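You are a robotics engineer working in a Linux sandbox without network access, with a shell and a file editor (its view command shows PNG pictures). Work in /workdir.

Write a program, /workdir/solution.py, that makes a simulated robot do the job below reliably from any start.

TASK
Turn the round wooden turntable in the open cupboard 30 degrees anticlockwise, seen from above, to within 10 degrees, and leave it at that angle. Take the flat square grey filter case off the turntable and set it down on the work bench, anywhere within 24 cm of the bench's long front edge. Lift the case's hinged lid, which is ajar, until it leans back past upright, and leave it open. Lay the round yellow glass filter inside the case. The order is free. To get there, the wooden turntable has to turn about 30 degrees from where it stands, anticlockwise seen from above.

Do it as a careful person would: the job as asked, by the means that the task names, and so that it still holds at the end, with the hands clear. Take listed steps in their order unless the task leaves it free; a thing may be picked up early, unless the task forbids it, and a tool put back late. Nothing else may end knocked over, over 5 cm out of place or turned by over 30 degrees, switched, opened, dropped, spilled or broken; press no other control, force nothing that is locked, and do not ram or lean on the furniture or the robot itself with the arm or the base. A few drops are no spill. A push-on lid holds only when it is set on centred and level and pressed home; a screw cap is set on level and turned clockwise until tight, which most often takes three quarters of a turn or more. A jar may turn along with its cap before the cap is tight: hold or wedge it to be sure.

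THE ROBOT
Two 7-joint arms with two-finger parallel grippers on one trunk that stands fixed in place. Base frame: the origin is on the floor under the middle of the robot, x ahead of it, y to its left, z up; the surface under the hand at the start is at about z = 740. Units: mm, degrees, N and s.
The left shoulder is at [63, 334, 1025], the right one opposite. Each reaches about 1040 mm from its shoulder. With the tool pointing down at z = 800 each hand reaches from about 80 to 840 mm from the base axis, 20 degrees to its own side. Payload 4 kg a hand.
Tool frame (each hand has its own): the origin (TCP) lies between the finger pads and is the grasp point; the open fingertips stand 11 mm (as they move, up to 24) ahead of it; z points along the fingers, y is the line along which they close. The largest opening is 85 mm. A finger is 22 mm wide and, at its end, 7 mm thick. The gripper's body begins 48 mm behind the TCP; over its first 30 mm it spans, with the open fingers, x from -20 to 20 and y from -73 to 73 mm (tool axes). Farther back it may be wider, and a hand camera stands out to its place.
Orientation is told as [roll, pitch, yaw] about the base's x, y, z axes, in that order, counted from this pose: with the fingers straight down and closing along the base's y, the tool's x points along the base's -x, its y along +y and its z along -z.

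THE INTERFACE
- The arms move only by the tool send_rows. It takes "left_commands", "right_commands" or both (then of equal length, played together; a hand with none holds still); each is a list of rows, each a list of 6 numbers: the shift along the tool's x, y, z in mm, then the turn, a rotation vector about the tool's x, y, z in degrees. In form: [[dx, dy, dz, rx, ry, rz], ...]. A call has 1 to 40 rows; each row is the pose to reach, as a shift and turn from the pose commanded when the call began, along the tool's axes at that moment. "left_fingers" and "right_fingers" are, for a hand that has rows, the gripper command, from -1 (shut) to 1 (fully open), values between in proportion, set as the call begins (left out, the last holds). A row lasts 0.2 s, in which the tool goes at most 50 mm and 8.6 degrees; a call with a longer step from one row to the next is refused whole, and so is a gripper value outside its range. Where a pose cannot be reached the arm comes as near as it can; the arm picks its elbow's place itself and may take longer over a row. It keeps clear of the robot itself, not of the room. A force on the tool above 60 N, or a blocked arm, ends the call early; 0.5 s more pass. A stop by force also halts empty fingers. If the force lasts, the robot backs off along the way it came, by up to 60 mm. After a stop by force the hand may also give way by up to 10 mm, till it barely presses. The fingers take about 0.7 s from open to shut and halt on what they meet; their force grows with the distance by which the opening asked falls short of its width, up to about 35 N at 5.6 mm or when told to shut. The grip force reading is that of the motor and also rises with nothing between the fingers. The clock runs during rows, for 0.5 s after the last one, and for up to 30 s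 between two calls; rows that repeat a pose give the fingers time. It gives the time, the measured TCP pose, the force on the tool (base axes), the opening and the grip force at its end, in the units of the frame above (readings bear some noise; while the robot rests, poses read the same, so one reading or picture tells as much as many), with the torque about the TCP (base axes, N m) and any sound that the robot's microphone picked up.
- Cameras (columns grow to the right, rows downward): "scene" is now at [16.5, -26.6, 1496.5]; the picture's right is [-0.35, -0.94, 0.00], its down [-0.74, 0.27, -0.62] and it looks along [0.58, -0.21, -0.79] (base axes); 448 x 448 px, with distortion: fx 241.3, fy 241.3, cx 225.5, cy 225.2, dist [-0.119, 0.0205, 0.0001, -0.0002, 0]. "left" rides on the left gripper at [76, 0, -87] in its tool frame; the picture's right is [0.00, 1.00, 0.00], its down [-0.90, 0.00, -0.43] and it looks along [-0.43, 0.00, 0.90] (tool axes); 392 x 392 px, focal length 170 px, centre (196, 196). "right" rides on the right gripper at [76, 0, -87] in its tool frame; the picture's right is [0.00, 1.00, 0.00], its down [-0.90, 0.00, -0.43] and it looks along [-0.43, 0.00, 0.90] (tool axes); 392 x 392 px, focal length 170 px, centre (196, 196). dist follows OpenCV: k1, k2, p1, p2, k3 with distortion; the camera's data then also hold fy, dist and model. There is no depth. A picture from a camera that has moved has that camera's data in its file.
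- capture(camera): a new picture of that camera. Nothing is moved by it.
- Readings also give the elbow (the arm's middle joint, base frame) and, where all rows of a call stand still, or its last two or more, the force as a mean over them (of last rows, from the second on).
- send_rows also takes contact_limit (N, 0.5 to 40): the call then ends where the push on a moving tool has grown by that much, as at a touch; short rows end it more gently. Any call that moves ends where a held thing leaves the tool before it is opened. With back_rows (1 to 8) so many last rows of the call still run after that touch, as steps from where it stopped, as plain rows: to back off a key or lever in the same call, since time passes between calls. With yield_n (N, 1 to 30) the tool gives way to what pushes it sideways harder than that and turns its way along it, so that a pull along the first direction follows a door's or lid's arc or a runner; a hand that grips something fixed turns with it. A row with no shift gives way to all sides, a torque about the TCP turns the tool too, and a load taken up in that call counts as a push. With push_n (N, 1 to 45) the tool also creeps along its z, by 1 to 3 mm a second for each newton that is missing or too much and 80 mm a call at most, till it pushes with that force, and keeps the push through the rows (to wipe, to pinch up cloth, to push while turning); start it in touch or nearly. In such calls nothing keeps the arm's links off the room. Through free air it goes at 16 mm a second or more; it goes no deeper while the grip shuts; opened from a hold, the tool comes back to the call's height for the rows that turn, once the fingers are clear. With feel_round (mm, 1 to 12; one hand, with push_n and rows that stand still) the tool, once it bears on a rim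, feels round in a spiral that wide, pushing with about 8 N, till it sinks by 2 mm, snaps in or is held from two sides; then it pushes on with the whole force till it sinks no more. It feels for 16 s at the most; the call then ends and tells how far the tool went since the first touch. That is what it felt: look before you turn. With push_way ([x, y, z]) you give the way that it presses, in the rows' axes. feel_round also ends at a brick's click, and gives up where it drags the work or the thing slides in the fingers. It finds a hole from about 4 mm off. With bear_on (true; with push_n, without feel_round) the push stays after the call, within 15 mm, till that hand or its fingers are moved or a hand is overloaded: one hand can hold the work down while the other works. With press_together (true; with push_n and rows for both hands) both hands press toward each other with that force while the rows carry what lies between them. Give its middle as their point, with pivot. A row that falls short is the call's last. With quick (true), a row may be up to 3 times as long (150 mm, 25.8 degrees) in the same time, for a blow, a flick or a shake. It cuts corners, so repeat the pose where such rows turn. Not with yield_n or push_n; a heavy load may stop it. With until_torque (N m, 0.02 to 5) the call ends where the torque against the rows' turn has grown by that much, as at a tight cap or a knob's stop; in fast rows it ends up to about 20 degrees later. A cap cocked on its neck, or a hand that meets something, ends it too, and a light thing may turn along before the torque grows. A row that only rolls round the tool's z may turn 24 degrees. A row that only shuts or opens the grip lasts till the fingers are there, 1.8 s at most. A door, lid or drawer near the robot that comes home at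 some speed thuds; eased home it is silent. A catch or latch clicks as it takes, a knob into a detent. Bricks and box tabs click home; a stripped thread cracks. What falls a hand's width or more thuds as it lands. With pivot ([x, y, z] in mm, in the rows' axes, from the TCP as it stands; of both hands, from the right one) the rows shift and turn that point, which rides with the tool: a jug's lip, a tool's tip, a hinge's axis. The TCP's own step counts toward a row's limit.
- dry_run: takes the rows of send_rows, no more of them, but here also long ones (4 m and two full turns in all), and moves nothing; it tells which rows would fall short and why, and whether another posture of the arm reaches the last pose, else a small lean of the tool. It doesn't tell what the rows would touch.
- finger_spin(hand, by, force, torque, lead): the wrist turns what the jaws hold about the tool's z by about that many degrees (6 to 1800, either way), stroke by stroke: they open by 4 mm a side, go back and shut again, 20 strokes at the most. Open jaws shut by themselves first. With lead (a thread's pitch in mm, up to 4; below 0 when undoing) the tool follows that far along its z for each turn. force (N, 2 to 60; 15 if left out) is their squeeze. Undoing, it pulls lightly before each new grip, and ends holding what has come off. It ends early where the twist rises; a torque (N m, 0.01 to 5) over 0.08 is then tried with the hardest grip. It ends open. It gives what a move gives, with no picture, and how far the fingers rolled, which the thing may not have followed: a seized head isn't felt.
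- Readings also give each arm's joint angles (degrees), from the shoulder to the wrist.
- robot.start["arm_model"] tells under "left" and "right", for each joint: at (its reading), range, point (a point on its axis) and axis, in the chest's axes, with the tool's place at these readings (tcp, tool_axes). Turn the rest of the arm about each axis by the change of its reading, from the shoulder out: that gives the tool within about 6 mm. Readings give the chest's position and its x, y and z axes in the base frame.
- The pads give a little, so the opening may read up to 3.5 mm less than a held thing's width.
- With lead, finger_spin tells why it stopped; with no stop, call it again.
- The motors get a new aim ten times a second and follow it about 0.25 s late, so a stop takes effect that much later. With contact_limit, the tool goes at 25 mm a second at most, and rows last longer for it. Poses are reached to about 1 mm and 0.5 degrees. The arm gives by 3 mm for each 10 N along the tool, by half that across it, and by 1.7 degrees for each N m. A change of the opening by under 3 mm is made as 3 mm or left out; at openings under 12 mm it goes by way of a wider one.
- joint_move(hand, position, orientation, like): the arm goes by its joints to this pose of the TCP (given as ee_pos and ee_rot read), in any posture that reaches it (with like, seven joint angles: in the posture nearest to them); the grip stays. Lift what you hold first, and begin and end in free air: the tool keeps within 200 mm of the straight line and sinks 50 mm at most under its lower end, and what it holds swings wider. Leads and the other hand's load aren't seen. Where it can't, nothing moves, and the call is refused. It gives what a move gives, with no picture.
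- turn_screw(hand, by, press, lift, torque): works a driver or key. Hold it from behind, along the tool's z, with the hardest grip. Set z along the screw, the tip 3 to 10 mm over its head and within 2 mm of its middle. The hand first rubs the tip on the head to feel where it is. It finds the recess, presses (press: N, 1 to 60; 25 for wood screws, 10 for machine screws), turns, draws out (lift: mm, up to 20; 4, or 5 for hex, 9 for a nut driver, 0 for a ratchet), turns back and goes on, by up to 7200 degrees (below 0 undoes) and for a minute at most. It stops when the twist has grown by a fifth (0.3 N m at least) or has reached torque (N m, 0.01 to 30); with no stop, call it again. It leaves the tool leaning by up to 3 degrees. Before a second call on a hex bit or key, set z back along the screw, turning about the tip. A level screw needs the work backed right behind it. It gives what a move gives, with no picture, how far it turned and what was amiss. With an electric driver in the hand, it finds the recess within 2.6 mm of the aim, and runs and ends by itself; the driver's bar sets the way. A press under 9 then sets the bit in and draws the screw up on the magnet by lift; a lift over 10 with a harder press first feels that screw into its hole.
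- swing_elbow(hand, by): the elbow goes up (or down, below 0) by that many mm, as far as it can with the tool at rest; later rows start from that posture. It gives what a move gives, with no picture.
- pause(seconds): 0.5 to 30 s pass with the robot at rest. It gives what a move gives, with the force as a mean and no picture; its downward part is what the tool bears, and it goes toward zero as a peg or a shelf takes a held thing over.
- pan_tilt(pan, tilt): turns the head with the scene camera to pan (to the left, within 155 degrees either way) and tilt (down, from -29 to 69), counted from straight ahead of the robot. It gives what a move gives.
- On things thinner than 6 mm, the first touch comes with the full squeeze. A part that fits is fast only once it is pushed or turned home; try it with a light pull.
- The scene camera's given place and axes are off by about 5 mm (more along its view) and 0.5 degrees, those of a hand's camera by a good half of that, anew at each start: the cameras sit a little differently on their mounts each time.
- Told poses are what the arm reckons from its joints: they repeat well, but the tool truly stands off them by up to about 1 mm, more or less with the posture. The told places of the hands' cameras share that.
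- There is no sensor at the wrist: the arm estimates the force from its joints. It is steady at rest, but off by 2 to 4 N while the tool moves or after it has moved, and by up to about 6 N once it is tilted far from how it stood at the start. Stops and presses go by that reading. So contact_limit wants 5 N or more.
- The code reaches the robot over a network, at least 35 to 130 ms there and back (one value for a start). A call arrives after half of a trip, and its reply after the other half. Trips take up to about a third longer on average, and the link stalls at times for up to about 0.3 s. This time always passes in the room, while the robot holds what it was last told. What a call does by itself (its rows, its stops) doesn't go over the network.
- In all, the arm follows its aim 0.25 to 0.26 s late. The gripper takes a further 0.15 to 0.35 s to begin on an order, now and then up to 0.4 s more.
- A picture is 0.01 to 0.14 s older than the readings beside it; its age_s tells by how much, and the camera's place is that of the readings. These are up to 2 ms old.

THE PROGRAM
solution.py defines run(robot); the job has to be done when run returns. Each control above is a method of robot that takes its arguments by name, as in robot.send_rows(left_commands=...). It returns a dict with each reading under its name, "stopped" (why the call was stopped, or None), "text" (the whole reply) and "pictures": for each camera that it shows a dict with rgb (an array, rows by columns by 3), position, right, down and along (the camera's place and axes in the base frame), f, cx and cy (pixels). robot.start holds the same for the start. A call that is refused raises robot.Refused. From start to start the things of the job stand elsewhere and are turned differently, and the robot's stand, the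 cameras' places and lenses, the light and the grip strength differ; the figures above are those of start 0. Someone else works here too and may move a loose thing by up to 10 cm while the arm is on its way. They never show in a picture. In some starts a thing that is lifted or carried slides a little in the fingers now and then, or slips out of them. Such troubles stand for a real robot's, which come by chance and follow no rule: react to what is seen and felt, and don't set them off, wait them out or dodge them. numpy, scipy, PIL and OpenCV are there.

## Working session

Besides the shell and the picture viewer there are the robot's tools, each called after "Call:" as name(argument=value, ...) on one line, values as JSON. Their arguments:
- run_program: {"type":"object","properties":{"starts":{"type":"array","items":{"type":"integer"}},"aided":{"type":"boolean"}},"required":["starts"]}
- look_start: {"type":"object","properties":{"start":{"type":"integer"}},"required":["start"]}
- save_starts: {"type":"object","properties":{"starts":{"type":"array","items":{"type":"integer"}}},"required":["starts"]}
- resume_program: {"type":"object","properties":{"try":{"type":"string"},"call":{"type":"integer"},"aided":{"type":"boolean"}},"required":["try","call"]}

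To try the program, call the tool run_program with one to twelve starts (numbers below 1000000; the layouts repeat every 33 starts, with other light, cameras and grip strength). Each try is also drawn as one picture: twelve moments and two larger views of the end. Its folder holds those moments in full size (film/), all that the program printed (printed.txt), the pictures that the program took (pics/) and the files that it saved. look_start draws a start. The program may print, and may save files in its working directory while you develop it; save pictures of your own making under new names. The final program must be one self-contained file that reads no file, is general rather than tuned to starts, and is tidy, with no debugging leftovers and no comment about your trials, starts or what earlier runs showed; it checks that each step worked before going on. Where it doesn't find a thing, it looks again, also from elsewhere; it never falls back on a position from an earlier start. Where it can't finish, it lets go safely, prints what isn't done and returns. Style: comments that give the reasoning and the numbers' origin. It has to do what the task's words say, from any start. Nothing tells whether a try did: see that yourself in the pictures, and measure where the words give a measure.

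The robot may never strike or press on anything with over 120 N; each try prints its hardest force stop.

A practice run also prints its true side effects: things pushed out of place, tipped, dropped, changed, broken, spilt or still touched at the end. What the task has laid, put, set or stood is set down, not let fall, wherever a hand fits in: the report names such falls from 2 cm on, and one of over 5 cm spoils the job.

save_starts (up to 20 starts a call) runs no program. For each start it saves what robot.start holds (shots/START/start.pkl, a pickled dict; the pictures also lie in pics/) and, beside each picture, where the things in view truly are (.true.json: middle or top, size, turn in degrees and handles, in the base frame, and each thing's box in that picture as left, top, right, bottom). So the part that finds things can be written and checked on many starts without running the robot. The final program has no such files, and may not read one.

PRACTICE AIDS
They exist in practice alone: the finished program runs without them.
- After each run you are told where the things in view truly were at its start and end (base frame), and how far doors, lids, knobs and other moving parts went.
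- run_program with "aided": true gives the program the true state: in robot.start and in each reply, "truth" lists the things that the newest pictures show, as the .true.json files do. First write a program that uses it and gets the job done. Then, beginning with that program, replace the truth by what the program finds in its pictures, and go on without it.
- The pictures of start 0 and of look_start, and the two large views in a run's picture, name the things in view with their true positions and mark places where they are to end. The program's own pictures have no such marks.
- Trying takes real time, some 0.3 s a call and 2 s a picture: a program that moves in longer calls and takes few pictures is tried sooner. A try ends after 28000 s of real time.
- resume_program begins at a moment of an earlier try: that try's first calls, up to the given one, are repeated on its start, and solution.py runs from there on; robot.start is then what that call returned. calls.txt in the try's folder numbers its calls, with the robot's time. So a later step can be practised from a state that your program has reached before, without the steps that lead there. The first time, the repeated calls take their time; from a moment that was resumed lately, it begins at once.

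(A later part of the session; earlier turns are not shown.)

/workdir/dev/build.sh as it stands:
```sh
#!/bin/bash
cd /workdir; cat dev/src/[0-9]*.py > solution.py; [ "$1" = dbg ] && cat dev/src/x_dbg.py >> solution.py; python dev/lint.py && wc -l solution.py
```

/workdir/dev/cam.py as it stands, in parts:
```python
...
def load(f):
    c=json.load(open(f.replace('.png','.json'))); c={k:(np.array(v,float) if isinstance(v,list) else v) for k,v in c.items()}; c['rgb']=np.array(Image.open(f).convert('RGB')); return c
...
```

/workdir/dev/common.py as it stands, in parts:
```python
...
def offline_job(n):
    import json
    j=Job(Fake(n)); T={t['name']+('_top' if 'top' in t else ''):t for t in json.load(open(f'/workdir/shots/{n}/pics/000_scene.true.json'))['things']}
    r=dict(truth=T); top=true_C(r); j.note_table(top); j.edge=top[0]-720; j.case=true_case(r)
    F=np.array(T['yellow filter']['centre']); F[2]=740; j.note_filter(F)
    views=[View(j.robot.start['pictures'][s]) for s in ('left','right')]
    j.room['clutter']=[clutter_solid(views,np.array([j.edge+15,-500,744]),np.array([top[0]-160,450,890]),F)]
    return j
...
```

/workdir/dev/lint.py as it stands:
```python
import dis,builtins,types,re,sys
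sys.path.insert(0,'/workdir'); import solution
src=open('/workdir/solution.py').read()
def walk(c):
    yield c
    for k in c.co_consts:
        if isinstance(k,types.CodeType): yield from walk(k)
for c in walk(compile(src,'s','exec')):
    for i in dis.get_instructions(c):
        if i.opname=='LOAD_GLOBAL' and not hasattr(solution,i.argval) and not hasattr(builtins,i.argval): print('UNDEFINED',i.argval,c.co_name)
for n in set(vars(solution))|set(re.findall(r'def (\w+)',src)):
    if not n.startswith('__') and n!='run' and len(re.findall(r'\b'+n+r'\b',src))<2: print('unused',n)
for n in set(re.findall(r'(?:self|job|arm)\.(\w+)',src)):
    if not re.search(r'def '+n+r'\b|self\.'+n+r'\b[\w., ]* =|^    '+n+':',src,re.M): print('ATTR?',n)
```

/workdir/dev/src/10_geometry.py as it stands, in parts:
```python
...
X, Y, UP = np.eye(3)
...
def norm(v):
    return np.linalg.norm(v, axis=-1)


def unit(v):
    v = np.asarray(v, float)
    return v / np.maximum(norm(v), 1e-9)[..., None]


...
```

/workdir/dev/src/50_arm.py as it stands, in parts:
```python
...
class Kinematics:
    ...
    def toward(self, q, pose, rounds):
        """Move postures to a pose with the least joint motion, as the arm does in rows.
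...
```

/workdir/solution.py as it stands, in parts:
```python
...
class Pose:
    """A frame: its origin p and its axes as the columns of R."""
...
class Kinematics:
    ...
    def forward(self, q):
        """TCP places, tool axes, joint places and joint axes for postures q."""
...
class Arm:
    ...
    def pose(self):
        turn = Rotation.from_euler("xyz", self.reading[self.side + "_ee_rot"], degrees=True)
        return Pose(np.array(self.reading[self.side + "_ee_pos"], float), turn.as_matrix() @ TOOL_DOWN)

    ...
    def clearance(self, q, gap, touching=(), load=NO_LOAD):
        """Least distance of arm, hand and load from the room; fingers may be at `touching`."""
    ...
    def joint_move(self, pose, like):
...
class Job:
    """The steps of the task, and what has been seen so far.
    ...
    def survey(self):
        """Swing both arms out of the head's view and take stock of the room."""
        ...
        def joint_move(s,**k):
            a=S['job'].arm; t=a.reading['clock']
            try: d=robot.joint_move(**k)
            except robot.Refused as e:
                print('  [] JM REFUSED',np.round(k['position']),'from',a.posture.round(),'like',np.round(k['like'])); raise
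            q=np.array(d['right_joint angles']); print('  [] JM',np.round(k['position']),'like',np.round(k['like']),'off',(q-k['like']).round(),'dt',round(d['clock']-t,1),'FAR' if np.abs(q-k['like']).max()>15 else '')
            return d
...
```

Call:
run_program(starts=[40,48])

```text
start 40: the program ran to its end; ended at 160 s after 69 calls; force stops 0; side effects: none; picture: runs/018_start40/film.png
truly, at the start (base frame, mm): wooden turntable middle [910.0, -240.0, 973.0], turned to -0.0 degrees (shut 0.0, open 360.0); grey filter case middle [834.0, -135.0, 990.0], turned -135.0 degrees; bench front strip top [315.0, -50.0, 740.0], turned -90.0 degrees; grey filter case lid middle [838.0, -138.0, 1020.0], turned to 24.6 degrees (shut 0.0, open 125.0); yellow filter middle [346.0, 39.0, 743.0], turned 44.0 degrees; grey filter case top [835.0, -135.0, 986.0], turned -135.0 degrees; cupboard wing latch middle [540.0, -595.0, 1172.0], turned to 90.0 degrees (shut 0.0, open 90.0); wide-angle lens front cap middle [482.0, 18.0, 841.0], turned -70.0 degrees; wide-angle lens focus ring middle [482.0, 18.0, 804.0], turned to 0.0 degrees (shut 0.0, open 120.0); right cupboard door middle [646.0, -505.0, 990.0], turned to 128.0 degrees (shut 0.0, open 128.0); wide-angle lens middle [482.0, 18.0, 792.0], turned -70.0 degrees; reportage lens front cap middle [572.0, -50.0, 829.0], turned -82.0 degrees
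truly, at the end (base frame, mm): wooden turntable middle [910.0, -240.0, 973.0], turned to 28.5 degrees (shut 0.0, open 360.0); grey filter case middle [793.0, -183.0, 990.0], turned -107.0 degrees; bench front strip top [315.0, -50.0, 740.0], turned -90.0 degrees; grey filter case lid middle [798.0, -185.0, 1020.0], turned to 24.6 degrees (shut 0.0, open 125.0); yellow filter middle [346.0, 39.0, 743.0], turned 44.0 degrees; grey filter case top [794.0, -184.0, 986.0], turned -107.0 degrees; ultra-wide lens front cap middle [480.0, -120.0, 799.0], turned -115.0 degrees; ultra-wide lens focus ring middle [480.0, -120.0, 787.0], turned to 0.0 degrees (shut 0.0, open 120.0); ultra-wide lens middle [480.0, -120.0, 771.0], turned -115.0 degrees; ultra-wide lens aperture ring middle [480.0, -120.0, 760.0], turned to 0.0 degrees (shut 0.0, open 51.0); wide-angle lens front cap middle [482.0, 18.0, 841.0], turned -70.0 degrees; reportage lens front cap middle [572.0, -50.0, 829.0], turned -82.0 degrees; wide-angle lens focus ring middle [482.0, 18.0, 804.0], turned to 0.0 degrees (shut 0.0, open 120.0); wide-angle lens middle [482.0, 18.0, 792.0], turned -70.0 degrees; reportage lens focus ring middle [572.0, -50.0, 799.0], turned to 0.0 degrees (shut 0.0, open 120.0); reportage lens middle [572.0, -50.0, 786.0], turned -82.0 degrees
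truly, parts that move: wooden turntable turns from 0 (shut) to 360 (open) degrees: -0 at the start, -0 to 28.5 on the way, 28.5 at the end; grey filter case lid turns from 0 (shut) to 125 (open) degrees: 24.6 at the start, 24.6 to 24.6 on the way, 24.6 at the end; cupboard wing latch turns from 0 (shut) to 90 (open) degrees: 90 at the start, 90 to 90 on the way, 90 at the end; wide-angle lens focus ring turns from 0 (shut) to 120 (open) degrees: 0 at the start, 0 to 0 on the way, 0 at the end; right cupboard door turns from 0 (shut) to 128 (open) degrees: 128 at the start, 128 to 128 on the way, 128 at the end; ultra-wide lens focus ring turns from 0 (shut) to 120 (open) degrees: 0 at the start, 0 to 0 on the way, 0 at the end; reportage lens focus ring turns from 0 (shut) to 120 (open) degrees: 0 at the start, 0 to 0 on the way, 0 at the end; macro lens aperture ring turns from 0 (shut) to 60 (open) degrees: 0 at the start, 0 to 0 on the way, 0 at the end
setting the case on the bench: it found no way there; nothing moved
setting the case on the bench: it found no way there; nothing moved
setting the case on the bench: it found no way there; nothing moved
setting the case on the bench: it found no way there; nothing moved
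setting the case on the bench: it found no way there; nothing moved
turning the turntable: it found no way there; nothing moved
turning the turntable: it found no way there; nothing moved
Not done: setting the case on the bench, opening the lid, laying the filter in the case

start 48: the program ran to its end; ended at 201 s after 84 calls; force stops 0; side effects: none; picture: runs/018_start48/film.png
truly, at the start (base frame, mm): wooden turntable middle [910.0, -190.0, 973.0], turned to -0.0 degrees (shut 0.0, open 360.0); grey filter case middle [854.0, -118.0, 990.0], turned -72.0 degrees; bench front strip top [315.0, 0.0, 740.0], turned -90.0 degrees; grey filter case lid middle [859.0, -117.0, 1020.0], turned to 24.6 degrees (shut 0.0, open 125.0); yellow filter middle [321.0, 82.0, 743.0], turned -117.0 degrees; grey filter case top [855.0, -118.0, 986.0], turned -72.0 degrees; wide-angle lens front cap middle [482.0, 68.0, 841.0], turned -70.0 degrees; wide-angle lens focus ring middle [482.0, 68.0, 804.0], turned to 0.0 degrees (shut 0.0, open 120.0); cupboard wing latch middle [540.0, -545.0, 1172.0], turned to 90.0 degrees (shut 0.0, open 90.0); wide-angle lens middle [482.0, 68.0, 792.0], turned -70.0 degrees; reportage lens front cap middle [572.0, 0.0, 829.0], turned -82.0 degrees; ultra-wide lens front cap middle [480.0, -70.0, 799.0], turned -115.0 degrees
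truly, at the end (base frame, mm): wooden turntable middle [910.0, -189.0, 973.0], turned to 30.2 degrees (shut 0.0, open 360.0); grey filter case middle [313.0, -320.0, 747.0], turned -120.0 degrees; bench front strip top [315.0, 0.0, 740.0], turned -90.0 degrees; grey filter case lid middle [377.0, -357.0, 798.0], turned to 118.3 degrees (shut 0.0, open 125.0); yellow filter middle [321.0, 82.0, 743.0], turned -117.0 degrees; grey filter case top [314.0, -321.0, 743.0], turned -120.0 degrees; ultra-wide lens front cap middle [480.0, -70.0, 799.0], turned -115.0 degrees; ultra-wide lens focus ring middle [480.0, -70.0, 787.0], turned to 0.0 degrees (shut 0.0, open 120.0); ultra-wide lens middle [480.0, -70.0, 771.0], turned -115.0 degrees; right cupboard door middle [646.0, -455.0, 990.0], turned to 128.0 degrees (shut 0.0, open 128.0); wide-angle lens front cap middle [482.0, 68.0, 841.0], turned -70.0 degrees; reportage lens front cap middle [572.0, 0.0, 829.0], turned -82.0 degrees; wide-angle lens focus ring middle [482.0, 68.0, 804.0], turned to 0.0 degrees (shut 0.0, open 120.0); reportage lens focus ring middle [572.0, 0.0, 799.0], turned to 0.0 degrees (shut 0.0, open 120.0); wide-angle lens middle [482.0, 68.0, 792.0], turned -70.0 degrees; reportage lens middle [572.0, 0.0, 786.0], turned -82.0 degrees
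truly, parts that move: wooden turntable turns from 0 (shut) to 360 (open) degrees: -0 at the start, -0 to 30.2 on the way, 30.2 at the end; grey filter case lid turns from 0 (shut) to 125 (open) degrees: 24.6 at the start, 23 to 118.3 on the way, 118.3 at the end; wide-angle lens focus ring turns from 0 (shut) to 120 (open) degrees: 0 at the start, 0 to 0 on the way, 0 at the end; cupboard wing latch turns from 0 (shut) to 90 (open) degrees: 90 at the start, 90 to 90 on the way, 90 at the end; right cupboard door turns from 0 (shut) to 128 (open) degrees: 128 at the start, 128 to 128 on the way, 128 at the end; ultra-wide lens focus ring turns from 0 (shut) to 120 (open) degrees: 0 at the start, 0 to 0 on the way, 0 at the end; reportage lens focus ring turns from 0 (shut) to 120 (open) degrees: 0 at the start, 0 to 0 on the way, 0 at the end; ultra-wide lens aperture ring turns from 0 (shut) to 51 (open) degrees: 0 at the start, 0 to 0 on the way, 0 at the end
laying the filter in the case: there is no free way for the arm
laying the filter in the case: there is no free way for the arm
laying the filter in the case: there is no free way for the arm
laying the filter in the case: there is no free way for the arm
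laying the filter in the case: there is no free way for the arm
Not done: laying the filter in the case
```

```bash
cd /workdir && for r in 018_start40 018_start48; do echo $r; grep 'JM' runs/$r/log.txt | sed 's/  */ /g; s/\.\([] ]\)/\1/g' | cut -c5-170; done
```

```text
018_start40
JM [ 448 -197 1185] like [107 -28 77 88 4 74 119] off [ 1 -1 -1 -0 2 0 -2] dt 4.7 
JM [ 536 -64 1214] like [120 -27 90 98 -20 37 103] off [ 0 -1 -2 0 4 -1 -3] dt 2.7 
JM [ 641 -79 1184] like [133 -27 102 108 -43 -1 86] off [-0 -0 -0 -0 4 0 -4] dt 2.6 
JM [ 660 -228 1073] like [146 -26 115 117 -67 -39 70] off [-1 -0 -1 0 -0 -0 0] dt 2.7 
JM [ 604 -246 1310] like [110 -0 80 118 -61 -52 77] off [-6 0 -5 0 0 0 -1] dt 2.5 
JM REFUSED [ 616 -161 1256] from [105 0 74 118 -61 -52 76] like [ 75 26 45 120 -55 -66 84]
JM [ 656 -222 1073] like [146 -26 114 117 -67 -40 70] off [-1 -1 -1 0 0 -1 0] dt 2.6 
JM [ 600 -243 1313] like [110 -1 78 119 -61 -54 77] off [-6 0 -6 0 -0 0 -0] dt 2.6 
JM REFUSED [ 614 -158 1257] from [104 -0 72 119 -61 -54 77] like [ 74 26 43 120 -55 -67 85]
JM [ 656 -222 1073] like [146 -26 114 117 -67 -40 70] off [-1 -1 -1 0 -0 -1 1] dt 2.7 
JM [ 602 -243 1307] like [111 -0 80 119 -62 -53 76] off [-19 0 -19 -0 -1 -0 0] dt 2.7 FAR
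JM REFUSED [ 613 -160 1257] from [ 93 0 61 118 -62 -53 76] like [ 77 26 47 120 -56 -65 82]
JM [ 631 -262 1238] like [120 -13 88 118 -65 -46 73] off [-1 4 3 0 0 4 -3] dt 2.0 
JM [ 656 -222 1073] like [147 -26 114 117 -67 -40 70] off [-1 -1 -1 0 -0 -1 1] dt 2.1 
JM [ 599 -242 1316] like [109 -0 77 119 -61 -55 78] off [-12 0 -12 -0 -0 -0 -0] dt 2.6 
JM REFUSED [ 614 -156 1257] from [ 98 -0 65 118 -61 -55 78] like [ 73 26 41 120 -55 -69 86]
JM [ 656 -222 1073] like [146 -26 114 117 -67 -40 70] off [-0 -1 -1 0 0 -2 0] dt 2.7 
JM [ 600 -242 1310] like [111 -1 79 119 -61 -54 77] off [-7 1 -7 -0 -0 0 -0] dt 2.6 
JM REFUSED [ 612 -158 1258] from [104 0 72 119 -62 -54 77] like [ 76 26 46 120 -56 -66 83]
JM [ 656 -222 1073] like [146 -26 113 118 -67 -41 70] off [-0 -1 -1 -0 -0 -1 1] dt 2.7 
JM [ 600 -242 1311] like [111 -1 79 119 -62 -54 77] off [-4 0 -4 -0 -0 0 -0] dt 2.6 
JM REFUSED [ 612 -159 1258] from [107 -0 74 119 -62 -54 77] like [ 76 26 45 120 -56 -66 83]
JM [ 656 -222 1073] like [146 -26 114 117 -67 -40 70] off [-1 -1 -1 0 -0 -1 1] dt 2.5 
JM [ 601 -243 1309] like [111 -0 80 119 -61 -53 77] off [-3 -0 -3 0 -0 -0 -0] dt 2.6 
JM REFUSED [ 613 -159 1258] from [108 -0 76 119 -62 -53 77] like [ 76 26 46 120 -56 -65 83]
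JM [ 656 -222 1073] like [147 -26 115 117 -67 -40 70] off [-1 -1 -1 0 0 -2 0] dt 2.5 
JM [ 593 -238 1330] like [106 -0 72 119 -60 -58 80] off [-2 -0 -2 -0 -1 -0 1] dt 2.8 
JM [ 615 -145 1253] like [ 66 26 32 119 -53 -74 90] off [108 -69 79 1 22 -38 38] dt 4.0 FAR
JM [ 672 -209 973] like [ 26 53 -9 120 -46 -90 100] off [-1 0 -2 0 0 -1 1] dt 7.4 
JM [ 678 -282 952] like [-15 45 -30 130 -12 -69 72] off [ 2 -1 3 -0 0 1 -2] dt 2.9 
JM [ 701 -267 987] like [-19 43 -43 123 -25 -61 69] off [ 1 -1 1 -0 -0 1 -1] dt 1.5 
JM [ 656 -222 1073] like [-28 27 -62 114 -69 -42 71] off [ 3 -2 5 0 0 3 -2] dt 2.9 
JM [ 526 -272 1034] like [ -48 26 -89 117 -108 -54 94] off [-0 -1 1 0 -1 1 1] dt 6.8 
JM [ 316 -250 1020] like [ -72 27 -120 120 -147 -70 120] off [ 4 3 -0 0 3 -2 -4] dt 2.5 
018_start48
JM [ 371 -363 1194] like [ 7 8 25 73 -10 111 152] off [-1 -0 -2 0 0 -0 -0] dt 3.6 
JM [ 564 -165 1092] like [ -3 18 -4 87 -34 64 127] off [-0 -0 -1 0 0 -0 -0] dt 3.2 
JM [ 652 -73 1042] like [-13 28 -33 101 -59 16 102] off [ 1 -0 1 0 -1 -0 1] dt 3.2 
JM [ 675 -102 1055] like [-15 29 -47 106 -66 -17 86] off [ 2 -1 3 0 2 2 -3] dt 2.4 
JM [ 649 -167 1073] like [-17 29 -62 112 -73 -50 71] off [ 2 -2 4 -0 -1 3 -1] dt 2.4 
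JM [ 673 -158 973] like [ 33 53 -8 115 -52 -87 104] off [-2 0 -2 0 1 -1 1] dt 3.0 
JM [ 676 -261 964] like [ -4 41 -19 130 -11 -67 86] off [ 0 0 -0 0 -0 -1 0] dt 2.5 
JM [ 690 -265 1007] like [-10 34 -36 121 -39 -54 81] off [ 0 -0 1 0 -0 0 -0] dt 2.2 
JM [ 658 -172 1073] like [-15 27 -56 111 -73 -45 70] off [ 3 -2 5 0 0 3 -2] dt 2.5 
JM [ 664 -183 1031] like [ 21 40 -30 88 -96 -80 58] off [ 1 -0 1 0 -1 1 -0] dt 2.6 
JM [ 463 -274 883] like [ 21 45 -27 102 -124 -85 21] off [-0 -0 -0 0 0 0 0] dt 2.3 
JM [ 294 -267 836] like [ 23 58 -25 100 -150 -92 -8] off [ 1 -0 1 0 -1 1 1] dt 2.4 
JM [ 334 -218 829] like [ 22 48 -35 108 -139 -79 -2] off [ 1 -0 1 0 -1 1 1] dt 1.8 
JM [ 541 -196 897] like [ 4 37 -45 109 -106 -62 34] off [ 1 -1 2 -0 -1 1 1] dt 6.5 
JM [ 658 -171 1073] like [-15 27 -56 111 -73 -45 70] off [ 2 -2 4 0 -0 3 -1] dt 2.6 
JM [ 543 -197 899] like [ 4 37 -44 110 -106 -61 33] off [ 1 -0 1 0 -0 1 -0] dt 3.2 
JM [ 332 -220 829] like [ 21 48 -36 108 -139 -79 -3] off [ 1 -0 1 0 -0 0 0] dt 2.7 
JM [ 265 -214 834] like [ 49 56 -17 106 -149 -86 -43] off [ 0 -0 0 0 -0 0 0] dt 3.0 
JM [ 263 -186 857] like [ 66 53 -4 105 -152 -86 -55] off [-0 -0 -0 -0 0 0 -0] dt 1.5 
JM [ 287 -199 813] like [ 69 64 0 102 -148 -85 -66] off [ 0 0 1 -0 -0 0 1] dt 1.4 
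JM [ 332 -219 829] like [ 22 48 -35 108 -139 -79 -3] off [ 1 -0 1 -0 -1 0 1] dt 3.1 
JM [ 329 -221 922] like [ -11 38 -68 110 -143 -81 11] off [ 1 -1 2 0 -1 1 1] dt 50.2 
JM [ 311 -250 1020] like [ -45 28 -101 112 -147 -85 25] off [ 0 -0 0 0 0 0 -0] dt 2.4 
```

```bash
cd /workdir && cat dev/src/[0-9]*.py > solution.py && cat >> solution.py <<'E'

def run(robot):
    import pickle
    job=Job(robot); job.survey(); arm=job.arm; kin=arm.kinematics; rnd=np.random.default_rng(int(abs(arm.pose.p[0])*10)); rec=[]
    for n in range(260):
        for _ in range(3000):
            q=arm.posture+rnd.uniform(-45,45,7)
            if not(-60<q[0]<130 and -35<q[1]<85 and 60<q[3]<138 and abs(q[5])<108 and abs(q[2])<130 and abs(q[4])<165 and abs(q[6])<165): continue
            p,R,J,_=kin.forward(q[None])
            if p[0,0]<200 or p[0,2]>1350: continue
            if J[0,3,1]<-260 and rnd.random()<.9: continue
            if arm.clearance(np.linspace(arm.posture,q,10)[2:],85).min()>25: break
        q0=arm.posture
        try: arm.joint_move(Pose(p[0],R[0]),q); res=arm.posture
        except robot.Refused: res=None
        except Trouble as e: print(e); res=arm.posture
        rec.append((q0,q,res))
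    pickle.dump((rec,robot.start['arm_model'],job.idle_arm.posture),open('rec.pkl','wb'))
    print(sum(r[2] is None for r in rec),sum(r[2] is not None and np.abs(r[2]-r[1]).max()>25 for r in rec))
E
```

```text
(no output)
```

Call:
run_program(starts=[0,7], aided=true)

```text
start 0: the program ran to its end; ended at 679 s after 265 calls; force stops 0; side effects: none; picture: runs/019_start0/film.png
truly, at the start (base frame, mm): wooden turntable middle [910.0, -190.0, 973.0], turned to -0.0 degrees (shut 0.0, open 360.0); grey filter case middle [834.0, -85.0, 990.0], turned -135.0 degrees; bench front strip top [315.0, 0.0, 740.0], turned -90.0 degrees; grey filter case lid middle [838.0, -88.0, 1020.0], turned to 24.6 degrees (shut 0.0, open 125.0); yellow filter middle [250.0, 65.0, 743.0], turned 54.0 degrees; grey filter case top [835.0, -85.0, 986.0], turned -135.0 degrees; wide-angle lens front cap middle [482.0, 68.0, 841.0], turned -70.0 degrees; wide-angle lens focus ring middle [482.0, 68.0, 804.0], turned to 0.0 degrees (shut 0.0, open 120.0); cupboard wing latch middle [540.0, -545.0, 1172.0], turned to 90.0 degrees (shut 0.0, open 90.0); wide-angle lens middle [482.0, 68.0, 792.0], turned -70.0 degrees; ultra-wide lens front cap middle [480.0, -70.0, 799.0], turned -115.0 degrees
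truly, at the end (base frame, mm): wooden turntable middle [910.0, -190.0, 973.0], turned to -0.0 degrees (shut 0.0, open 360.0); grey filter case middle [834.0, -85.0, 990.0], turned -135.0 degrees; bench front strip top [315.0, 0.0, 740.0], turned -90.0 degrees; grey filter case lid middle [838.0, -88.0, 1020.0], turned to 24.6 degrees (shut 0.0, open 125.0); yellow filter middle [250.0, 65.0, 743.0], turned 54.0 degrees; grey filter case top [835.0, -85.0, 986.0], turned -135.0 degrees; right cupboard door middle [646.0, -455.0, 990.0], turned to 128.0 degrees (shut 0.0, open 128.0); ultra-wide lens front cap middle [480.0, -70.0, 799.0], turned -115.0 degrees; ultra-wide lens focus ring middle [480.0, -70.0, 787.0], turned to 0.0 degrees (shut 0.0, open 120.0); cupboard wing latch middle [540.0, -545.0, 1172.0], turned to 90.0 degrees (shut 0.0, open 90.0); ultra-wide lens middle [480.0, -70.0, 771.0], turned -115.0 degrees; reportage lens front cap middle [572.0, 0.0, 829.0], turned -82.0 degrees; reportage lens focus ring middle [572.0, 0.0, 799.0], turned to 0.0 degrees (shut 0.0, open 120.0); wide-angle lens front cap middle [482.0, 68.0, 841.0], turned -70.0 degrees; reportage lens middle [572.0, 0.0, 786.0], turned -82.0 degrees; wide-angle lens focus ring middle [482.0, 68.0, 804.0], turned to 0.0 degrees (shut 0.0, open 120.0)
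truly, parts that move: wooden turntable turns from 0 (shut) to 360 (open) degrees: -0 at the start, -0 to -0 on the way, -0 at the end; grey filter case lid turns from 0 (shut) to 125 (open) degrees: 24.6 at the start, 24.6 to 24.6 on the way, 24.6 at the end; wide-angle lens focus ring turns from 0 (shut) to 120 (open) degrees: 0 at the start, 0 to 0 on the way, 0 at the end; cupboard wing latch turns from 0 (shut) to 90 (open) degrees: 90 at the start, 90 to 90 on the way, 90 at the end; right cupboard door turns from 0 (shut) to 128 (open) degrees: 128 at the start, 128 to 128 on the way, 128 at the end; ultra-wide lens focus ring turns from 0 (shut) to 120 (open) degrees: 0 at the start, 0 to 0 on the way, 0 at the end; ultra-wide lens aperture ring turns from 0 (shut) to 51 (open) degrees: 0 at the start, 0 to 0 on the way, 0 at the end; reportage lens focus ring turns from 0 (shut) to 120 (open) degrees: 0 at the start, 0 to 0 on the way, 0 at the end
15 3

start 7: the program ran to its end; ended at 676 s after 265 calls; force stops 0; side effects: none; picture: runs/019_start7/film.png
truly, at the start (base frame, mm): wooden turntable middle [910.0, -240.0, 973.0], turned to -0.0 degrees (shut 0.0, open 360.0); grey filter case middle [834.0, -135.0, 990.0], turned -135.0 degrees; bench front strip top [315.0, -50.0, 740.0], turned -90.0 degrees; grey filter case lid middle [838.0, -138.0, 1020.0], turned to 24.6 degrees (shut 0.0, open 125.0); yellow filter middle [346.0, 39.0, 743.0], turned 44.0 degrees; grey filter case top [835.0, -135.0, 986.0], turned -135.0 degrees; wide-angle lens front cap middle [482.0, 18.0, 841.0], turned -70.0 degrees; wide-angle lens focus ring middle [482.0, 18.0, 804.0], turned to 0.0 degrees (shut 0.0, open 120.0); wide-angle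 lens middle [482.0, 18.0, 792.0], turned -70.0 degrees; reportage lens front cap middle [572.0, -50.0, 829.0], turned -82.0 degrees; ultra-wide lens front cap middle [480.0, -120.0, 799.0], turned -115.0 degrees
truly, at the end (base frame, mm): wooden turntable middle [910.0, -240.0, 973.0], turned to -0.0 degrees (shut 0.0, open 360.0); grey filter case middle [834.0, -135.0, 990.0], turned -135.0 degrees; bench front strip top [315.0, -50.0, 740.0], turned -90.0 degrees; grey filter case lid middle [838.0, -138.0, 1020.0], turned to 24.6 degrees (shut 0.0, open 125.0); yellow filter middle [346.0, 39.0, 743.0], turned 44.0 degrees; grey filter case top [835.0, -135.0, 986.0], turned -135.0 degrees; right cupboard door middle [646.0, -505.0, 990.0], turned to 128.0 degrees (shut 0.0, open 128.0); reportage lens front cap middle [572.0, -50.0, 829.0], turned -82.0 degrees; ultra-wide lens front cap middle [480.0, -120.0, 799.0], turned -115.0 degrees; reportage lens focus ring middle [572.0, -50.0, 799.0], turned to 0.0 degrees (shut 0.0, open 120.0); reportage lens middle [572.0, -50.0, 786.0], turned -82.0 degrees; ultra-wide lens middle [480.0, -120.0, 771.0], turned -115.0 degrees; wide-angle lens front cap middle [482.0, 18.0, 841.0], turned -70.0 degrees; nylon gear bag middle [936.0, -208.0, 821.0]; wide-angle lens focus ring middle [482.0, 18.0, 804.0], turned to 0.0 degrees (shut 0.0, open 120.0); rear lens cap middle [880.0, -300.0, 1242.0], turned -90.0 degrees
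truly, parts that move: wooden turntable turns from 0 (shut) to 360 (open) degrees: -0 at the start, -0 to -0 on the way, -0 at the end; grey filter case lid turns from 0 (shut) to 125 (open) degrees: 24.6 at the start, 24.6 to 24.6 on the way, 24.6 at the end; wide-angle lens focus ring turns from 0 (shut) to 120 (open) degrees: 0 at the start, 0 to 0 on the way, 0 at the end; cupboard wing latch turns from 0 (shut) to 90 (open) degrees: 90 at the start, 90 to 90 on the way, 90 at the end; right cupboard door turns from 0 (shut) to 128 (open) degrees: 128 at the start, 128 to 128 on the way, 128 at the end; ultra-wide lens focus ring turns from 0 (shut) to 120 (open) degrees: 0 at the start, 0 to 0 on the way, 0 at the end; ultra-wide lens aperture ring turns from 0 (shut) to 51 (open) degrees: 0 at the start, 0 to 0 on the way, 0 at the end; reportage lens focus ring turns from 0 (shut) to 120 (open) degrees: 0 at the start, 0 to 0 on the way, 0 at the end
12 1
```

```bash
cd /workdir && dev/build.sh dbg >/dev/null; cat > dev/u6.py <<'E'
exec(open('/workdir/dev/common.py').read())
j=offline_job(7); kin=j.arm.kinematics
rec=sum((pickle.load(open(f,'rb'))[0] for f in glob.glob('runs/019*/rec.pkl')),[])
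rows=[]
for q0,q,res in rec:
    p,R,J,_=kin.forward(np.linspace(q0,q,12)); e=J[-1,3]; w=J[-1,5]
    bad='REF' if res is None else 'FAR' if np.abs(res-q).max()>25 else ''
    d=p[-1]-p[0]; off=norm(np.cross(p-p[0],unit(d))).max(); sink=min(p[0,2],p[-1,2])-p[:,2].min()
    rows.append((bad,e,w,p[-1],norm(e[:2]),off,sink,q,res))
print('bad')
for r in sorted(rows,key=lambda r:r[4]):
    if r[0]: print(r[0],'e',r[1].round(),'w',r[2].round(),'r %.0f off %.0f sink %.0f'%r[4:7],r[7].round(),'' if r[8] is None else (r[8]-r[7]).round())
print('good, nearest')
for r in [r for r in sorted(rows,key=lambda r:r[4]) if not r[0]][:16]: print('e',r[1].round(),'w',r[2].round(),'r %.0f off %.0f sink %.0f'%r[4:7])
print('good, max sink',sorted(round(r[6]) for r in rows if not r[0])[-8:],'off',sorted(round(r[5]) for r in rows if not r[0])[-8:])
E
python dev/u6.py | sed 's/  */ /g; s/\.\([] ]\)/\1/g'
```

```text
bad
REF e [ 165 -63 1333] w [ 339 -159 1090] r 176 off 40 sink 0 [ 70 42 56 130 77 77 36] 
REF e [ 200 46 1153] w [156 -64 861] r 205 off 36 sink 1 [ 70 72 1 130 42 89 153] 
REF e [ 217 -3 1238] w [ 315 241 1065] r 217 off 47 sink 1 [ 65 60 -2 64 108 89 99] 
REF e [ 221 18 1199] w [269 -47 895] r 222 off 4 sink 0 [ 66 65 16 121 67 93 134] 
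REF e [ 190 -115 1362] w [ 358 59 1161] r 222 off 27 sink 0 [ 60 37 12 94 -79 -96 80] 
REF e [ 227 -2 1229] w [ 266 269 1074] r 227 off 23 sink 0 [ 64 61 -16 61 -22 -59 57] 
REF e [ 228 -6 1236] w [ 453 -137 1059] r 228 off 41 sink 0 [ 64 59 63 110 43 101 61] 
REF e [ 228 -66 1307] w [ 366 -186 1051] r 237 off 77 sink 9 [ 59 47 49 129 -105 -75 14] 
REF e [ 247 -3 1212] w [440 75 977] r 247 off 51 sink 14 [ 61 63 26 83 -22 -66 51] 
REF e [ 251 0 1203] w [ 371 -155 957] r 251 off 16 sink 0 [ 61 64 45 124 43 69 98] 
REF e [ 249 -59 1286] w [ 429 79 1068] r 256 off 47 sink 0 [ 56 51 14 84 51 -78 33] 
REF e [ 258 1 1193] w [ 559 -27 1105] r 258 off 51 sink 0 [ 60 66 66 76 44 85 107] 
REF e [ 287 -55 1249] w [ 348 -259 1018] r 292 off 42 sink 0 [ 52 57 56 137 61 72 4] 
REF e [ 285 -84 1282] w [ 351 83 1023] r 297 off 43 sink 0 [ 49 53 -10 94 36 -71 59] 
FAR e [ 321 -59 1215] w [ 435 -350 1178] r 326 off 8 sink 1 [ 48 62 98 117 37 63 98] [ -6 -26 -31 -0 19 26 -26]
REF e [ 309 -110 1283] w [ 562 -50 1106] r 328 off 55 sink 0 [ 43 52 26 77 11 -88 73] 
REF e [ 296 -175 1337] w [ 440 -271 1074] r 344 off 12 sink 0 [ 35 42 37 119 -125 -92 117] 
REF e [ 320 -145 1299] w [ 563 -156 1100] r 351 off 57 sink 1 [ 37 49 31 88 -110 -102 -26] 
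REF e [ 351 -102 1226] w [ 438 -254 965] r 366 off 30 sink 0 [ 39 61 40 119 58 76 73] 
REF e [ 280 -241 1372] w [ 320 -8 1164] r 370 off 19 sink 8 [ 24 35 -40 108 26 -69 81] 
REF e [ 372 -62 1114] w [ 421 -349 996] r 377 off 71 sink 0 [ 42 77 74 125 73 103 120] 
FAR e [ 358 -214 1299] w [ 524 30 1192] r 417 off 12 sink 0 [ 22 50 -33 68 74 -44 -41] [ 13 -4 27 1 -12 -12 -6]
REF e [ 359 -224 1302] w [ 367 -357 1017] r 423 off 49 sink 0 [ 21 48 36 134 83 89 104] 
REF e [ 416 -111 1077] w [ 571 -375 1006] r 430 off 94 sink 0 [ 33 82 79 94 88 108 106] 
REF e [ 407 -152 1185] w [493 75 986] r 434 off 45 sink 0 [ 28 68 -31 72 82 -68 -46] 
REF e [ 397 -182 1229] w [ 479 -236 930] r 437 off 5 sink 0 [ 25 61 17 109 -132 -106 54] 
FAR e [ 407 -162 1195] w [ 378 134 1298] r 438 off 34 sink 0 [ 28 67 -99 63 103 11 165] [ 4 -20 43 0 -23 -27 -14]
FAR e [ 418 -156 1161] w [ 402 138 1049] r 446 off 14 sink 0 [ 27 72 -61 75 -2 -100 106] [ 10 -11 28 1 -23 5 -19]
REF e [ 418 -190 1196] w [ 579 28 1037] r 459 off 66 sink 0 [ 22 66 -29 62 72 -96 145] 
REF e [ 438 -186 1142] w [297 20 951] r 476 off 29 sink 0 [ 22 75 -54 109 51 -71 95] 
REF e [ 471 -389 1096] w [ 588 -122 977] r 610 off 38 sink 0 [ -7 81 -64 78 113 -63 70] 
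good, nearest
e [ 24 -145 1402] w [ 280 -286 1285] r 147 off 16 sink 0
e [ 71 -131 1396] w [ 291 22 1232] r 149 off 18 sink 0
e [ 148 -32 1309] w [ 428 49 1191] r 151 off 57 sink 2
e [ 144 -51 1329] w [ 358 150 1217] r 153 off 10 sink 0
e [ 62 -143 1402] w [ 275 -24 1205] r 156 off 10 sink 0
e [ 145 -60 1336] w [ 405 -132 1175] r 157 off 35 sink 0
e [ 124 -97 1370] w [ 407 -234 1383] r 157 off 54 sink 2
e [ 104 -119 1386] w [ 405 -151 1471] r 158 off 15 sink 0
e [ 7 -162 1407] w [ 307 -244 1358] r 162 off 56 sink 0
e [ 107 -123 1388] w [ 419 -88 1382] r 163 off 14 sink 6
e [ 159 -37 1311] w [ 387 42 1109] r 163 off 53 sink 0
e [ 155 -54 1328] w [ 217 43 1036] r 164 off 108 sink 0
e [ 164 19 1236] w [ 470 -49 1243] r 165 off 15 sink 0
e [ 138 -90 1362] w [ 406 -156 1211] r 165 off 64 sink 0
e [ 95 -135 1396] w [ 248 135 1348] r 165 off 12 sink 0
e [ 159 -53 1326] w [ 393 149 1271] r 167 off 22 sink 0
good, max sink [32, 32, 32, 39, 39, 54, 62, 70] off [103, 108, 116, 122, 127, 127, 135, 165]
```

```bash
cd /workdir && cat > dev/u6.py <<'E'
exec(open('/workdir/dev/common.py').read())
F=[];Yb=[]
for n in (0,7):
  j=offline_job(n); kin=j.arm.kinematics
  rec=pickle.load(open(f'runs/019_start{n}/rec.pkl','rb'))[0]
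  for i,(q0,q,res) in enumerate(rec):
    Q=np.linspace(q0,q,12); p,R,J,_=kin.forward(Q); e=J[-1,3]; w=J[-1,5]; s=J[-1,1]
    bad='REF' if res is None else 'FAR' if np.abs(res-q).max()>25 else ''
    ag=np.array([kin.toward(Q[k:k+1],Pose(p[k],R[k]),1)[2][0] for k in range(12)])
    ax=unit(w-s); up=unit(UP-ax*ax[2]); ev=unit(e-s-ax*((e-s)@ax)); sw=np.degrees(np.arctan2(np.cross(up,ev)@ax,up@ev))
    f=dict(px=p[-1,0],py=p[-1,1],pz=p[-1,2],ex=e[0],ey=e[1],ez=e[2],wx=w[0],wy=w[1],wz=w[2],sw=sw,ag=ag[-1],agmin=ag.min(),cl=j.arm.clearance(Q,85).min(),cle=j.arm.clearance(Q,85)[-1],zz=R[-1,2,2],dist=norm(p[-1]-p[0]),**{f'q{k+1}':q[k] for k in range(7)},**{f'd{k+1}':q[k]-q0[k] for k in range(7)},aq6=abs(q[5]))
    F.append(f);Yb.append(bool(bad))
    if bad: print(n,i,bad,'p',p[-1].round(),'z',R[-1,:,2].round(1),'sw %.0f ag %.2f cl %.0f %.0f'%(sw,ag[-1],f['cl'],f['cle']),(q-q0).round())
Yb=np.array(Yb)
for k in F[0]:
    v=np.array([f[k] for f in F]); auc=(v[Yb][:,None]>v[~Yb]).mean()
    if abs(auc-.5)>.15: print(k,round(auc,2),np.percentile(v[Yb],[0,50,100]).round(2),np.percentile(v[~Yb],[5,50,95]).round(2))
pickle.dump((F,Yb),open('v/F.pkl','wb'))
E
python dev/u6.py | sed 's/  */ /g; s/\.\([] ]\)/\1/g'
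```

```text
0 30 FAR p [ 379 439 1343] z [0 1 0.1] sw 88 ag 0.03 cl 77 116 [ 14 -3 -24 -28 16 -11 5]
0 33 REF p [ 478 224 1254] z [-0.3 0.6 0.7] sw 28 ag 0.14 cl 89 89 [-10 30 -28 -37 -41 -10 42]
0 39 REF p [ 372 380 1112] z [-0.2 1 0.1] sw -10 ag 0.18 cl 72 111 [ 0 17 -36 -39 1 -15 -21]
0 101 FAR p [ 544 333 1250] z [0.1 1 0.2] sw 26 ag 0.12 cl 111 111 [ 3 14 17 -30 21 -32 -18]
0 103 REF p [ 392 355 1070] z [-0.3 0.9 0.3] sw 30 ag 0.16 cl 42 42 [ 18 44 -6 -19 29 -33 -24]
0 113 REF p [ 362 383 1095] z [0 1 0.2] sw 9 ag 0.20 cl 59 106 [ 17 19 -27 -24 -7 -20 -40]
0 114 REF p [ 670 156 1310] z [0.4 0.7 0.7] sw -19 ag 0.18 cl 24 54 [ 11 18 9 -41 -32 -37 -27]
0 120 REF p [ 519 143 1120] z [-0.2 0.9 0.5] sw 63 ag 0.16 cl 75 78 [-24 36 -32 -30 35 -19 -35]
0 126 REF p [ 303 302 1078] z [0 0.9 0.4] sw 53 ag 0.20 cl 94 103 [ 6 32 -22 -13 -7 -26 9]
0 129 REF p [ 390 260 1303] z [0.2 0.9 0.4] sw 23 ag 0.20 cl 117 117 [-16 0 -40 25 -15 -19 -8]
0 149 REF p [ 521 -453 1179] z [-0.1 -1 0.3] sw -22 ag 0.19 cl 48 48 [-17 22 43 -2 13 -14 -39]
0 151 REF p [ 425 -480 1129] z [ 0.2 -0.9 0.3] sw -33 ag 0.18 cl 53 69 [-12 10 20 23 -25 -26 -43]
0 153 REF p [ 592 -115 1264] z [ 0.8 -0.6 0.3] sw -7 ag 0.20 cl 70 100 [-17 19 -4 -37 19 -43 11]
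0 159 REF p [ 329 -487 1030] z [-0.5 -0.8 0.3] sw -14 ag 0.21 cl 98 101 [ 6 39 32 -15 4 0 -32]
0 164 REF p [ 300 -545 1116] z [-0.5 -0.9 0.1] sw -23 ag 0.21 cl 69 74 [-45 18 -13 -2 11 3 17]
0 172 FAR p [ 679 145 1186] z [0.9 0 0.4] sw 57 ag 0.18 cl 52 62 [ 11 18 -21 -26 12 -24 -3]
0 174 REF p [ 469 479 1175] z [0.7 0.7 0.3] sw 16 ag 0.14 cl 84 84 [ 29 12 21 -28 1 -3 -6]
0 186 REF p [ 685 241 1065] z [0.8 0.5 0.3] sw -22 ag 0.18 cl 33 33 [ 21 17 45 -30 -13 -1 -3]
7 6 REF p [ 574 -329 1168] z [ 0.1 -1 0.2] sw -56 ag 0.16 cl 102 102 [ 16 38 28 -39 14 -2 -4]
7 9 FAR p [ 233 -582 1208] z [-0.7 -0.7 0.1] sw -74 ag 0.20 cl 49 114 [-24 23 16 5 -13 -15 -26]
7 12 REF p [ 514 -372 1310] z [-0.2 0 1 ] sw -76 ag 0.19 cl 43 84 [ 7 33 41 -31 29 33 -0]
7 16 REF p [ 277 -337 942] z [ 0.4 -0.9 0.3] sw 1 ag 0.19 cl 45 45 [ 9 32 -38 21 -9 9 24]
7 17 REF p [ 439 -286 993] z [ 0.6 -0.8 0.3] sw -15 ag 0.21 cl 60 62 [ 5 25 -22 13 17 13 5]
7 18 REF p [ 340 -460 996] z [-0.1 -1 0.1] sw -40 ag 0.20 cl 46 46 [ 0 24 7 16 -8 -11 -30]
7 63 REF p [ 609 172 1133] z [ 0.9 -0.2 0.2] sw 2 ag 0.15 cl 77 77 [ 35 28 28 -21 37 21 -43]
7 75 REF p [ 304 -632 1142] z [-0.2 -0.9 0.4] sw -25 ag 0.17 cl 74 112 [-41 28 6 26 -1 -12 -15]
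7 171 REF p [ 372 -549 1030] z [-0.2 -1 0.2] sw -34 ag 0.20 cl 85 85 [ 6 28 8 10 39 -4 -27]
7 172 REF p [ 307 -386 1173] z [-0.5 -0.8 0.4] sw -49 ag 0.21 cl 86 86 [ 31 26 31 0 24 21 -39]
7 231 REF p [ 331 -401 1288] z [-0.3 -0.2 0.9] sw -68 ag 0.20 cl 73 125 [-20 23 34 -1 -44 4 33]
7 247 REF p [ 275 -541 1122] z [-0.2 -0.9 0.3] sw -43 ag 0.16 cl 111 112 [-10 41 25 15 24 -1 -42]
7 248 REF p [ 422 -444 1177] z [ 0.3 -0.9 0.3] sw -34 ag 0.17 cl 54 54 [ 8 26 25 8 40 4 -9]
pz 0.68 [ 942.25 1142.3 1342.82] [ 869.52 1062.28 1301.43]
ex 0.74 [164.58 296.01 470.63] [ 28.91 215.08 400.17]
ey 0.72 [-388.87 -102.41 45.8 ] [-332.05 -185.86 -17.46]
ez 0.17 [1076.76 1228.49 1371.97] [1158.29 1367.04 1434.68]
wx 0.65 [156.4 421.13 587.67] [189.76 359.4 511.25]
wz 0.17 [ 861.39 1048.5 1297.43] [ 996.64 1194.31 1400.05]
ag 0.69 [0.03 0.18 0.21] [0.06 0.16 0.21]
agmin 0.7 [0.03 0.17 0.21] [0.04 0.14 0.19]
zz 0.94 [0.1 0.29 0.98] [-0.95 -0.43 0.31]
q2 0.83 [34.92 60.85 82.06] [-3.39 35.47 71.23]
d2 0.83 [-3.47 23.89 43.91] [-32.17 0.27 34.7 ]
aq6 0.71 [ 10.93 77.94 107.62] [ 8.92 62.15 101.39]
```

```bash
cd /workdir && cat > dev/u6.py <<'E'
exec(open('/workdir/dev/common.py').read())
D=[]
for n in (0,7):
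  j=offline_job(n); kin=j.arm.kinematics
  rec=pickle.load(open(f'runs/019_start{n}/rec.pkl','rb'))[0]
  for i,(q0,q,res) in enumerate(rec):
    Q=np.linspace(q0,q,12); p,R,J,_=kin.forward(Q)
    D.append((res is None or np.abs(res-q).max()>25,p,R[:,:,2],J))
Yb=np.array([d[0] for d in D])
for back in (100,150,200,250,305):
  for mode in (0,1):
    v=np.array([min(p[0,2],p[-1,2],(p-back*z)[0,2] if mode else 1e4)-(p-back*z)[:,2].min() for _,p,z,J in D])
    print(back,mode,'auc',round((v[Yb][:,None]>v[~Yb]).mean(),3),'bad',np.sort(v[Yb])[:6].round(),'good',np.sort(v[~Yb])[-10:].round())
E
python dev/u6.py | sed 's/  */ /g; s/\.\([] ]\)/\1/g'
```

```text
100 0 auc 0.747 bad [-66 -63 -57 -52 -50 -49] good [49 52 53 54 56 60 60 65 78 93]
100 1 auc 0.747 bad [-66 -63 -57 -52 -50 -49] good [19 24 25 29 31 32 53 54 58 60]
150 0 auc 0.761 bad [-96 -94 -86 -74 -68 -60] good [ 73 76 80 81 84 90 90 97 117 140]
150 1 auc 0.761 bad [-96 -94 -86 -74 -68 -60] good [27 29 34 38 44 48 50 52 74 81]
200 0 auc 0.784 bad [-119 -114 -113 -99 -90 -71] good [ 97 102 107 108 119 119 122 129 156 187]
200 1 auc 0.788 bad [-119 -114 -113 -99 -90 -71] good [ 32 39 43 44 44 51 58 64 65 108]
250 0 auc 0.812 bad [-143 -125 -123 -105 -89 -85] good [122 127 133 134 149 149 161 163 194 233]
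250 1 auc 0.821 bad [-143 -125 -123 -105 -89 -85] good [ 37 38 39 48 55 55 63 69 73 134]
305 0 auc 0.84 bad [-174 -150 -108 -106 -89 -74] good [149 155 164 164 182 182 197 207 237 285]
305 1 auc 0.86 bad [-174 -150 -108 -106 -89 -74] good [ 44 45 45 47 54 59 68 77 89 164]
```

```bash
cd /workdir && cat >> dev/u6.py <<'E'
print()
L=[(round(z[-1,2],2),round(z[0,2],2),round(z[:,2].max(),2),int(J[-1,5,2]-J[0,5,2]),int(p[-1,2]-p[0,2]),'BAD' if b else '') for b,p,z,J in D if z[-1,2]>0.03]
for b in ('BAD',''): print(b,[tuple(map(float,l[:2]))+l[3:5] for l in sorted(L,key=lambda l:l[3]) if l[5]==b])
E
python dev/u6.py | tail -2
```

```text
BAD [(0.27, 0.07, -302, -239), (0.26, -0.17, -250, -116), (0.32, -0.23, -232, -60), (0.41, 0.19, -221, -154), (0.32, -0.17, -217, -65), (0.22, -0.64, -205, 60), (0.34, -0.66, -187, 120), (0.21, -0.63, -184, 74), (0.25, -0.58, -158, 98), (0.13, -0.17, -154, -62), (0.28, -0.66, -116, 175), (0.13, -0.21, -114, -9), (0.41, -0.29, -109, 108), (0.46, -0.24, -104, 114), (0.7, -0.31, -100, 211), (0.37, -0.63, -89, 217), (0.23, -0.35, -79, 102), (0.25, -0.17, -76, 55), (0.2, -0.46, -67, 136), (0.45, 0.2, -61, 14), (0.14, -0.35, -60, 92), (0.29, -0.09, -60, 54), (0.33, 0.04, -50, 38), (0.1, -0.02, -47, -10), (0.19, -0.3, -26, 125), (0.98, 0.07, -15, 267), (0.44, 0.14, -1, 91), (0.94, 0.65, -1, 89), (0.33, -0.49, 0, 255), (0.66, -0.35, 2, 316), (0.15, -0.57, 195, 417)]
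 [(0.12, -0.07, -424, -368), (0.06, -0.36, -262, -132), (0.03, -0.5, -225, -60), (0.07, -0.79, -218, 48), (0.15, 0.55, -214, -336), (0.04, 0.03, -212, -208), (0.04, 0.37, -211, -314), (0.09, -0.26, -195, -85), (0.14, 0.31, -193, -245), (0.54, 0.37, -185, -132), (0.22, 0.32, -152, -182), (0.25, 0.07, -151, -94), (0.19, 0.19, -137, -136), (0.29, 0.48, -128, -186), (0.05, 0.54, -126, -277), (0.07, -0.02, -110, -82), (0.07, -0.52, -107, 75), (0.07, -0.51, -96, 80), (0.05, 0.3, -76, -152), (0.06, -0.2, -59, 21), (0.32, 0.59, -52, -137), (0.06, 0.23, -45, -98), (0.25, 0.1, -45, 1), (0.6, 0.78, -44, -101), (0.93, 0.81, -40, -1), (0.12, -0.2, -39, 60), (0.81, 0.56, -37, 39), (0.55, 0.12, -35, 96), (0.16, 0.3, -29, -74), (0.53, 0.7, -25, -77), (0.78, 0.93, -25, -73), (0.22, 0.11, -19, 15), (0.51, -0.04, -17, 153), (0.06, -0.12, -15, 39), (0.31, 0.42, -10, -42), (0.64, 0.29, 3, 113), (0.54, 0.49, 9, 25), (0.7, 0.01, 14, 228), (0.1, 0.05, 19, 35), (0.1, 0.07, 20, 29), (0.07, -0.54, 21, 209), (0.14, -0.07, 34, 100), (0.14, -0.47, 34, 223), (0.1, -0.13, 36, 109), (0.42, -0.01, 36, 168), (0.19, 0.0, 39, 98), (0.31, -0.19, 40, 195), (0.08, -0.17, 41, 119), (0.38, -0.24, 41, 235), (0.59, 0.02, 44, 220), (0.15, -0.69, 49, 310), (0.11, -0.29, 52, 177), (0.08, -0.36, 53, 188), (0.48, -0.13, 59, 249), (0.08, 0.62, 72, -94), (0.04, 0.44, 74, -50), (0.13, 0.16, 76, 67), (0.56, 0.06, 86, 241), (0.07, 0.19, 95, 57), (0.3, 0.6, 100, 8), (0.14, 0.2, 103, 85), (0.64, -0.17, 107, 358), (0.23, 0.04, 109, 168), (0.2, 0.11, 112, 142), (0.29, 0.03, 120, 200), (0.4, -0.33, 125, 351), (0.23, -0.09, 135, 236), (0.31, 0.51, 147, 87), (0.49, 0.65, 153, 103), (0.28, 0.11, 165, 219), (0.03, -0.72, 167, 401), (0.17, -0.37, 170, 337), (0.37, -0.06, 172, 306), (0.12, -0.1, 182, 250), (0.56, 0.22, 184, 289), (0.37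, -0.2, 201, 378), (0.11, 0.25, 215, 171), (0.63, 0.12, 267, 425), (0.13, 0.13, 272, 272)]
```

```bash
cd /workdir && ls runs/018_start48/pics | head -8; ls shots | tr '\n' ' '; head -12 runs/018_start48/log.txt | cut -c1-150; grep -B6 -m1 'no free way' runs/018_start48/log.txt | cut -c1-150
```

```text
000_left.json
000_left.png
000_right.json
000_right.png
000_scene.json
000_scene.png
004_right.json
004_right.png
0 1 10 11 12 13 14 15 16 17 18 19 2 20 21 22 23 24 25 26 27 28 29 3 30 31 32 4 5 6 7 8 9   [0] camera_mount Pose([ 73.7  -4.7 -84.2]) 1.76 
  [0] feel None t7.0 [ 316.5  637.4 1209.3] gap 85.1 F[0.1, 1.5, -1.8] q[-31.  14.  29.  62.  -7. 106. 148.] 
  [0] feel None t10.6 [ 355.3 -409.2 1240.4] gap 85.1 F[-0.1, -0.3, 1.4] q[  7.   1.  23.  70.  -0. 110. 152.] 
PIC 0 run/run/attempt/survey    
  [1] camera_mount Pose([ 73.8  -4.6 -84.2]) 1.57 
  [1] find_bench_edge 172.00 
  [1] find_bench_edge 190.00 
  [1] find_bench_edge None 
PIC 1 run/attempt/survey/head_views    
  [1] fit_turntable [ 898.6 -186.6  983. ] 1.32 
  [1] find_filter [317.7  81.3 740. ] 0.77 
  [1] find_filter [322.3  93.  740. ] 0.75 
  [33] search_case Case([ 313.9 -320.3  740. ] f150.8 l116.0) 0.70 
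PIC 13 attempt/lay_filter/filter_inside/hand_view    
  [33] find_filter [ 226.9 -407.3  743. ] 0.00 
PIC 14 find_filter/<genexpr>/views/head_views    
  [33] find_filter [320.3  80.7 740. ] 0.75 
  [37] plan None 
laying the filter in the case: there is no free way for the arm
```

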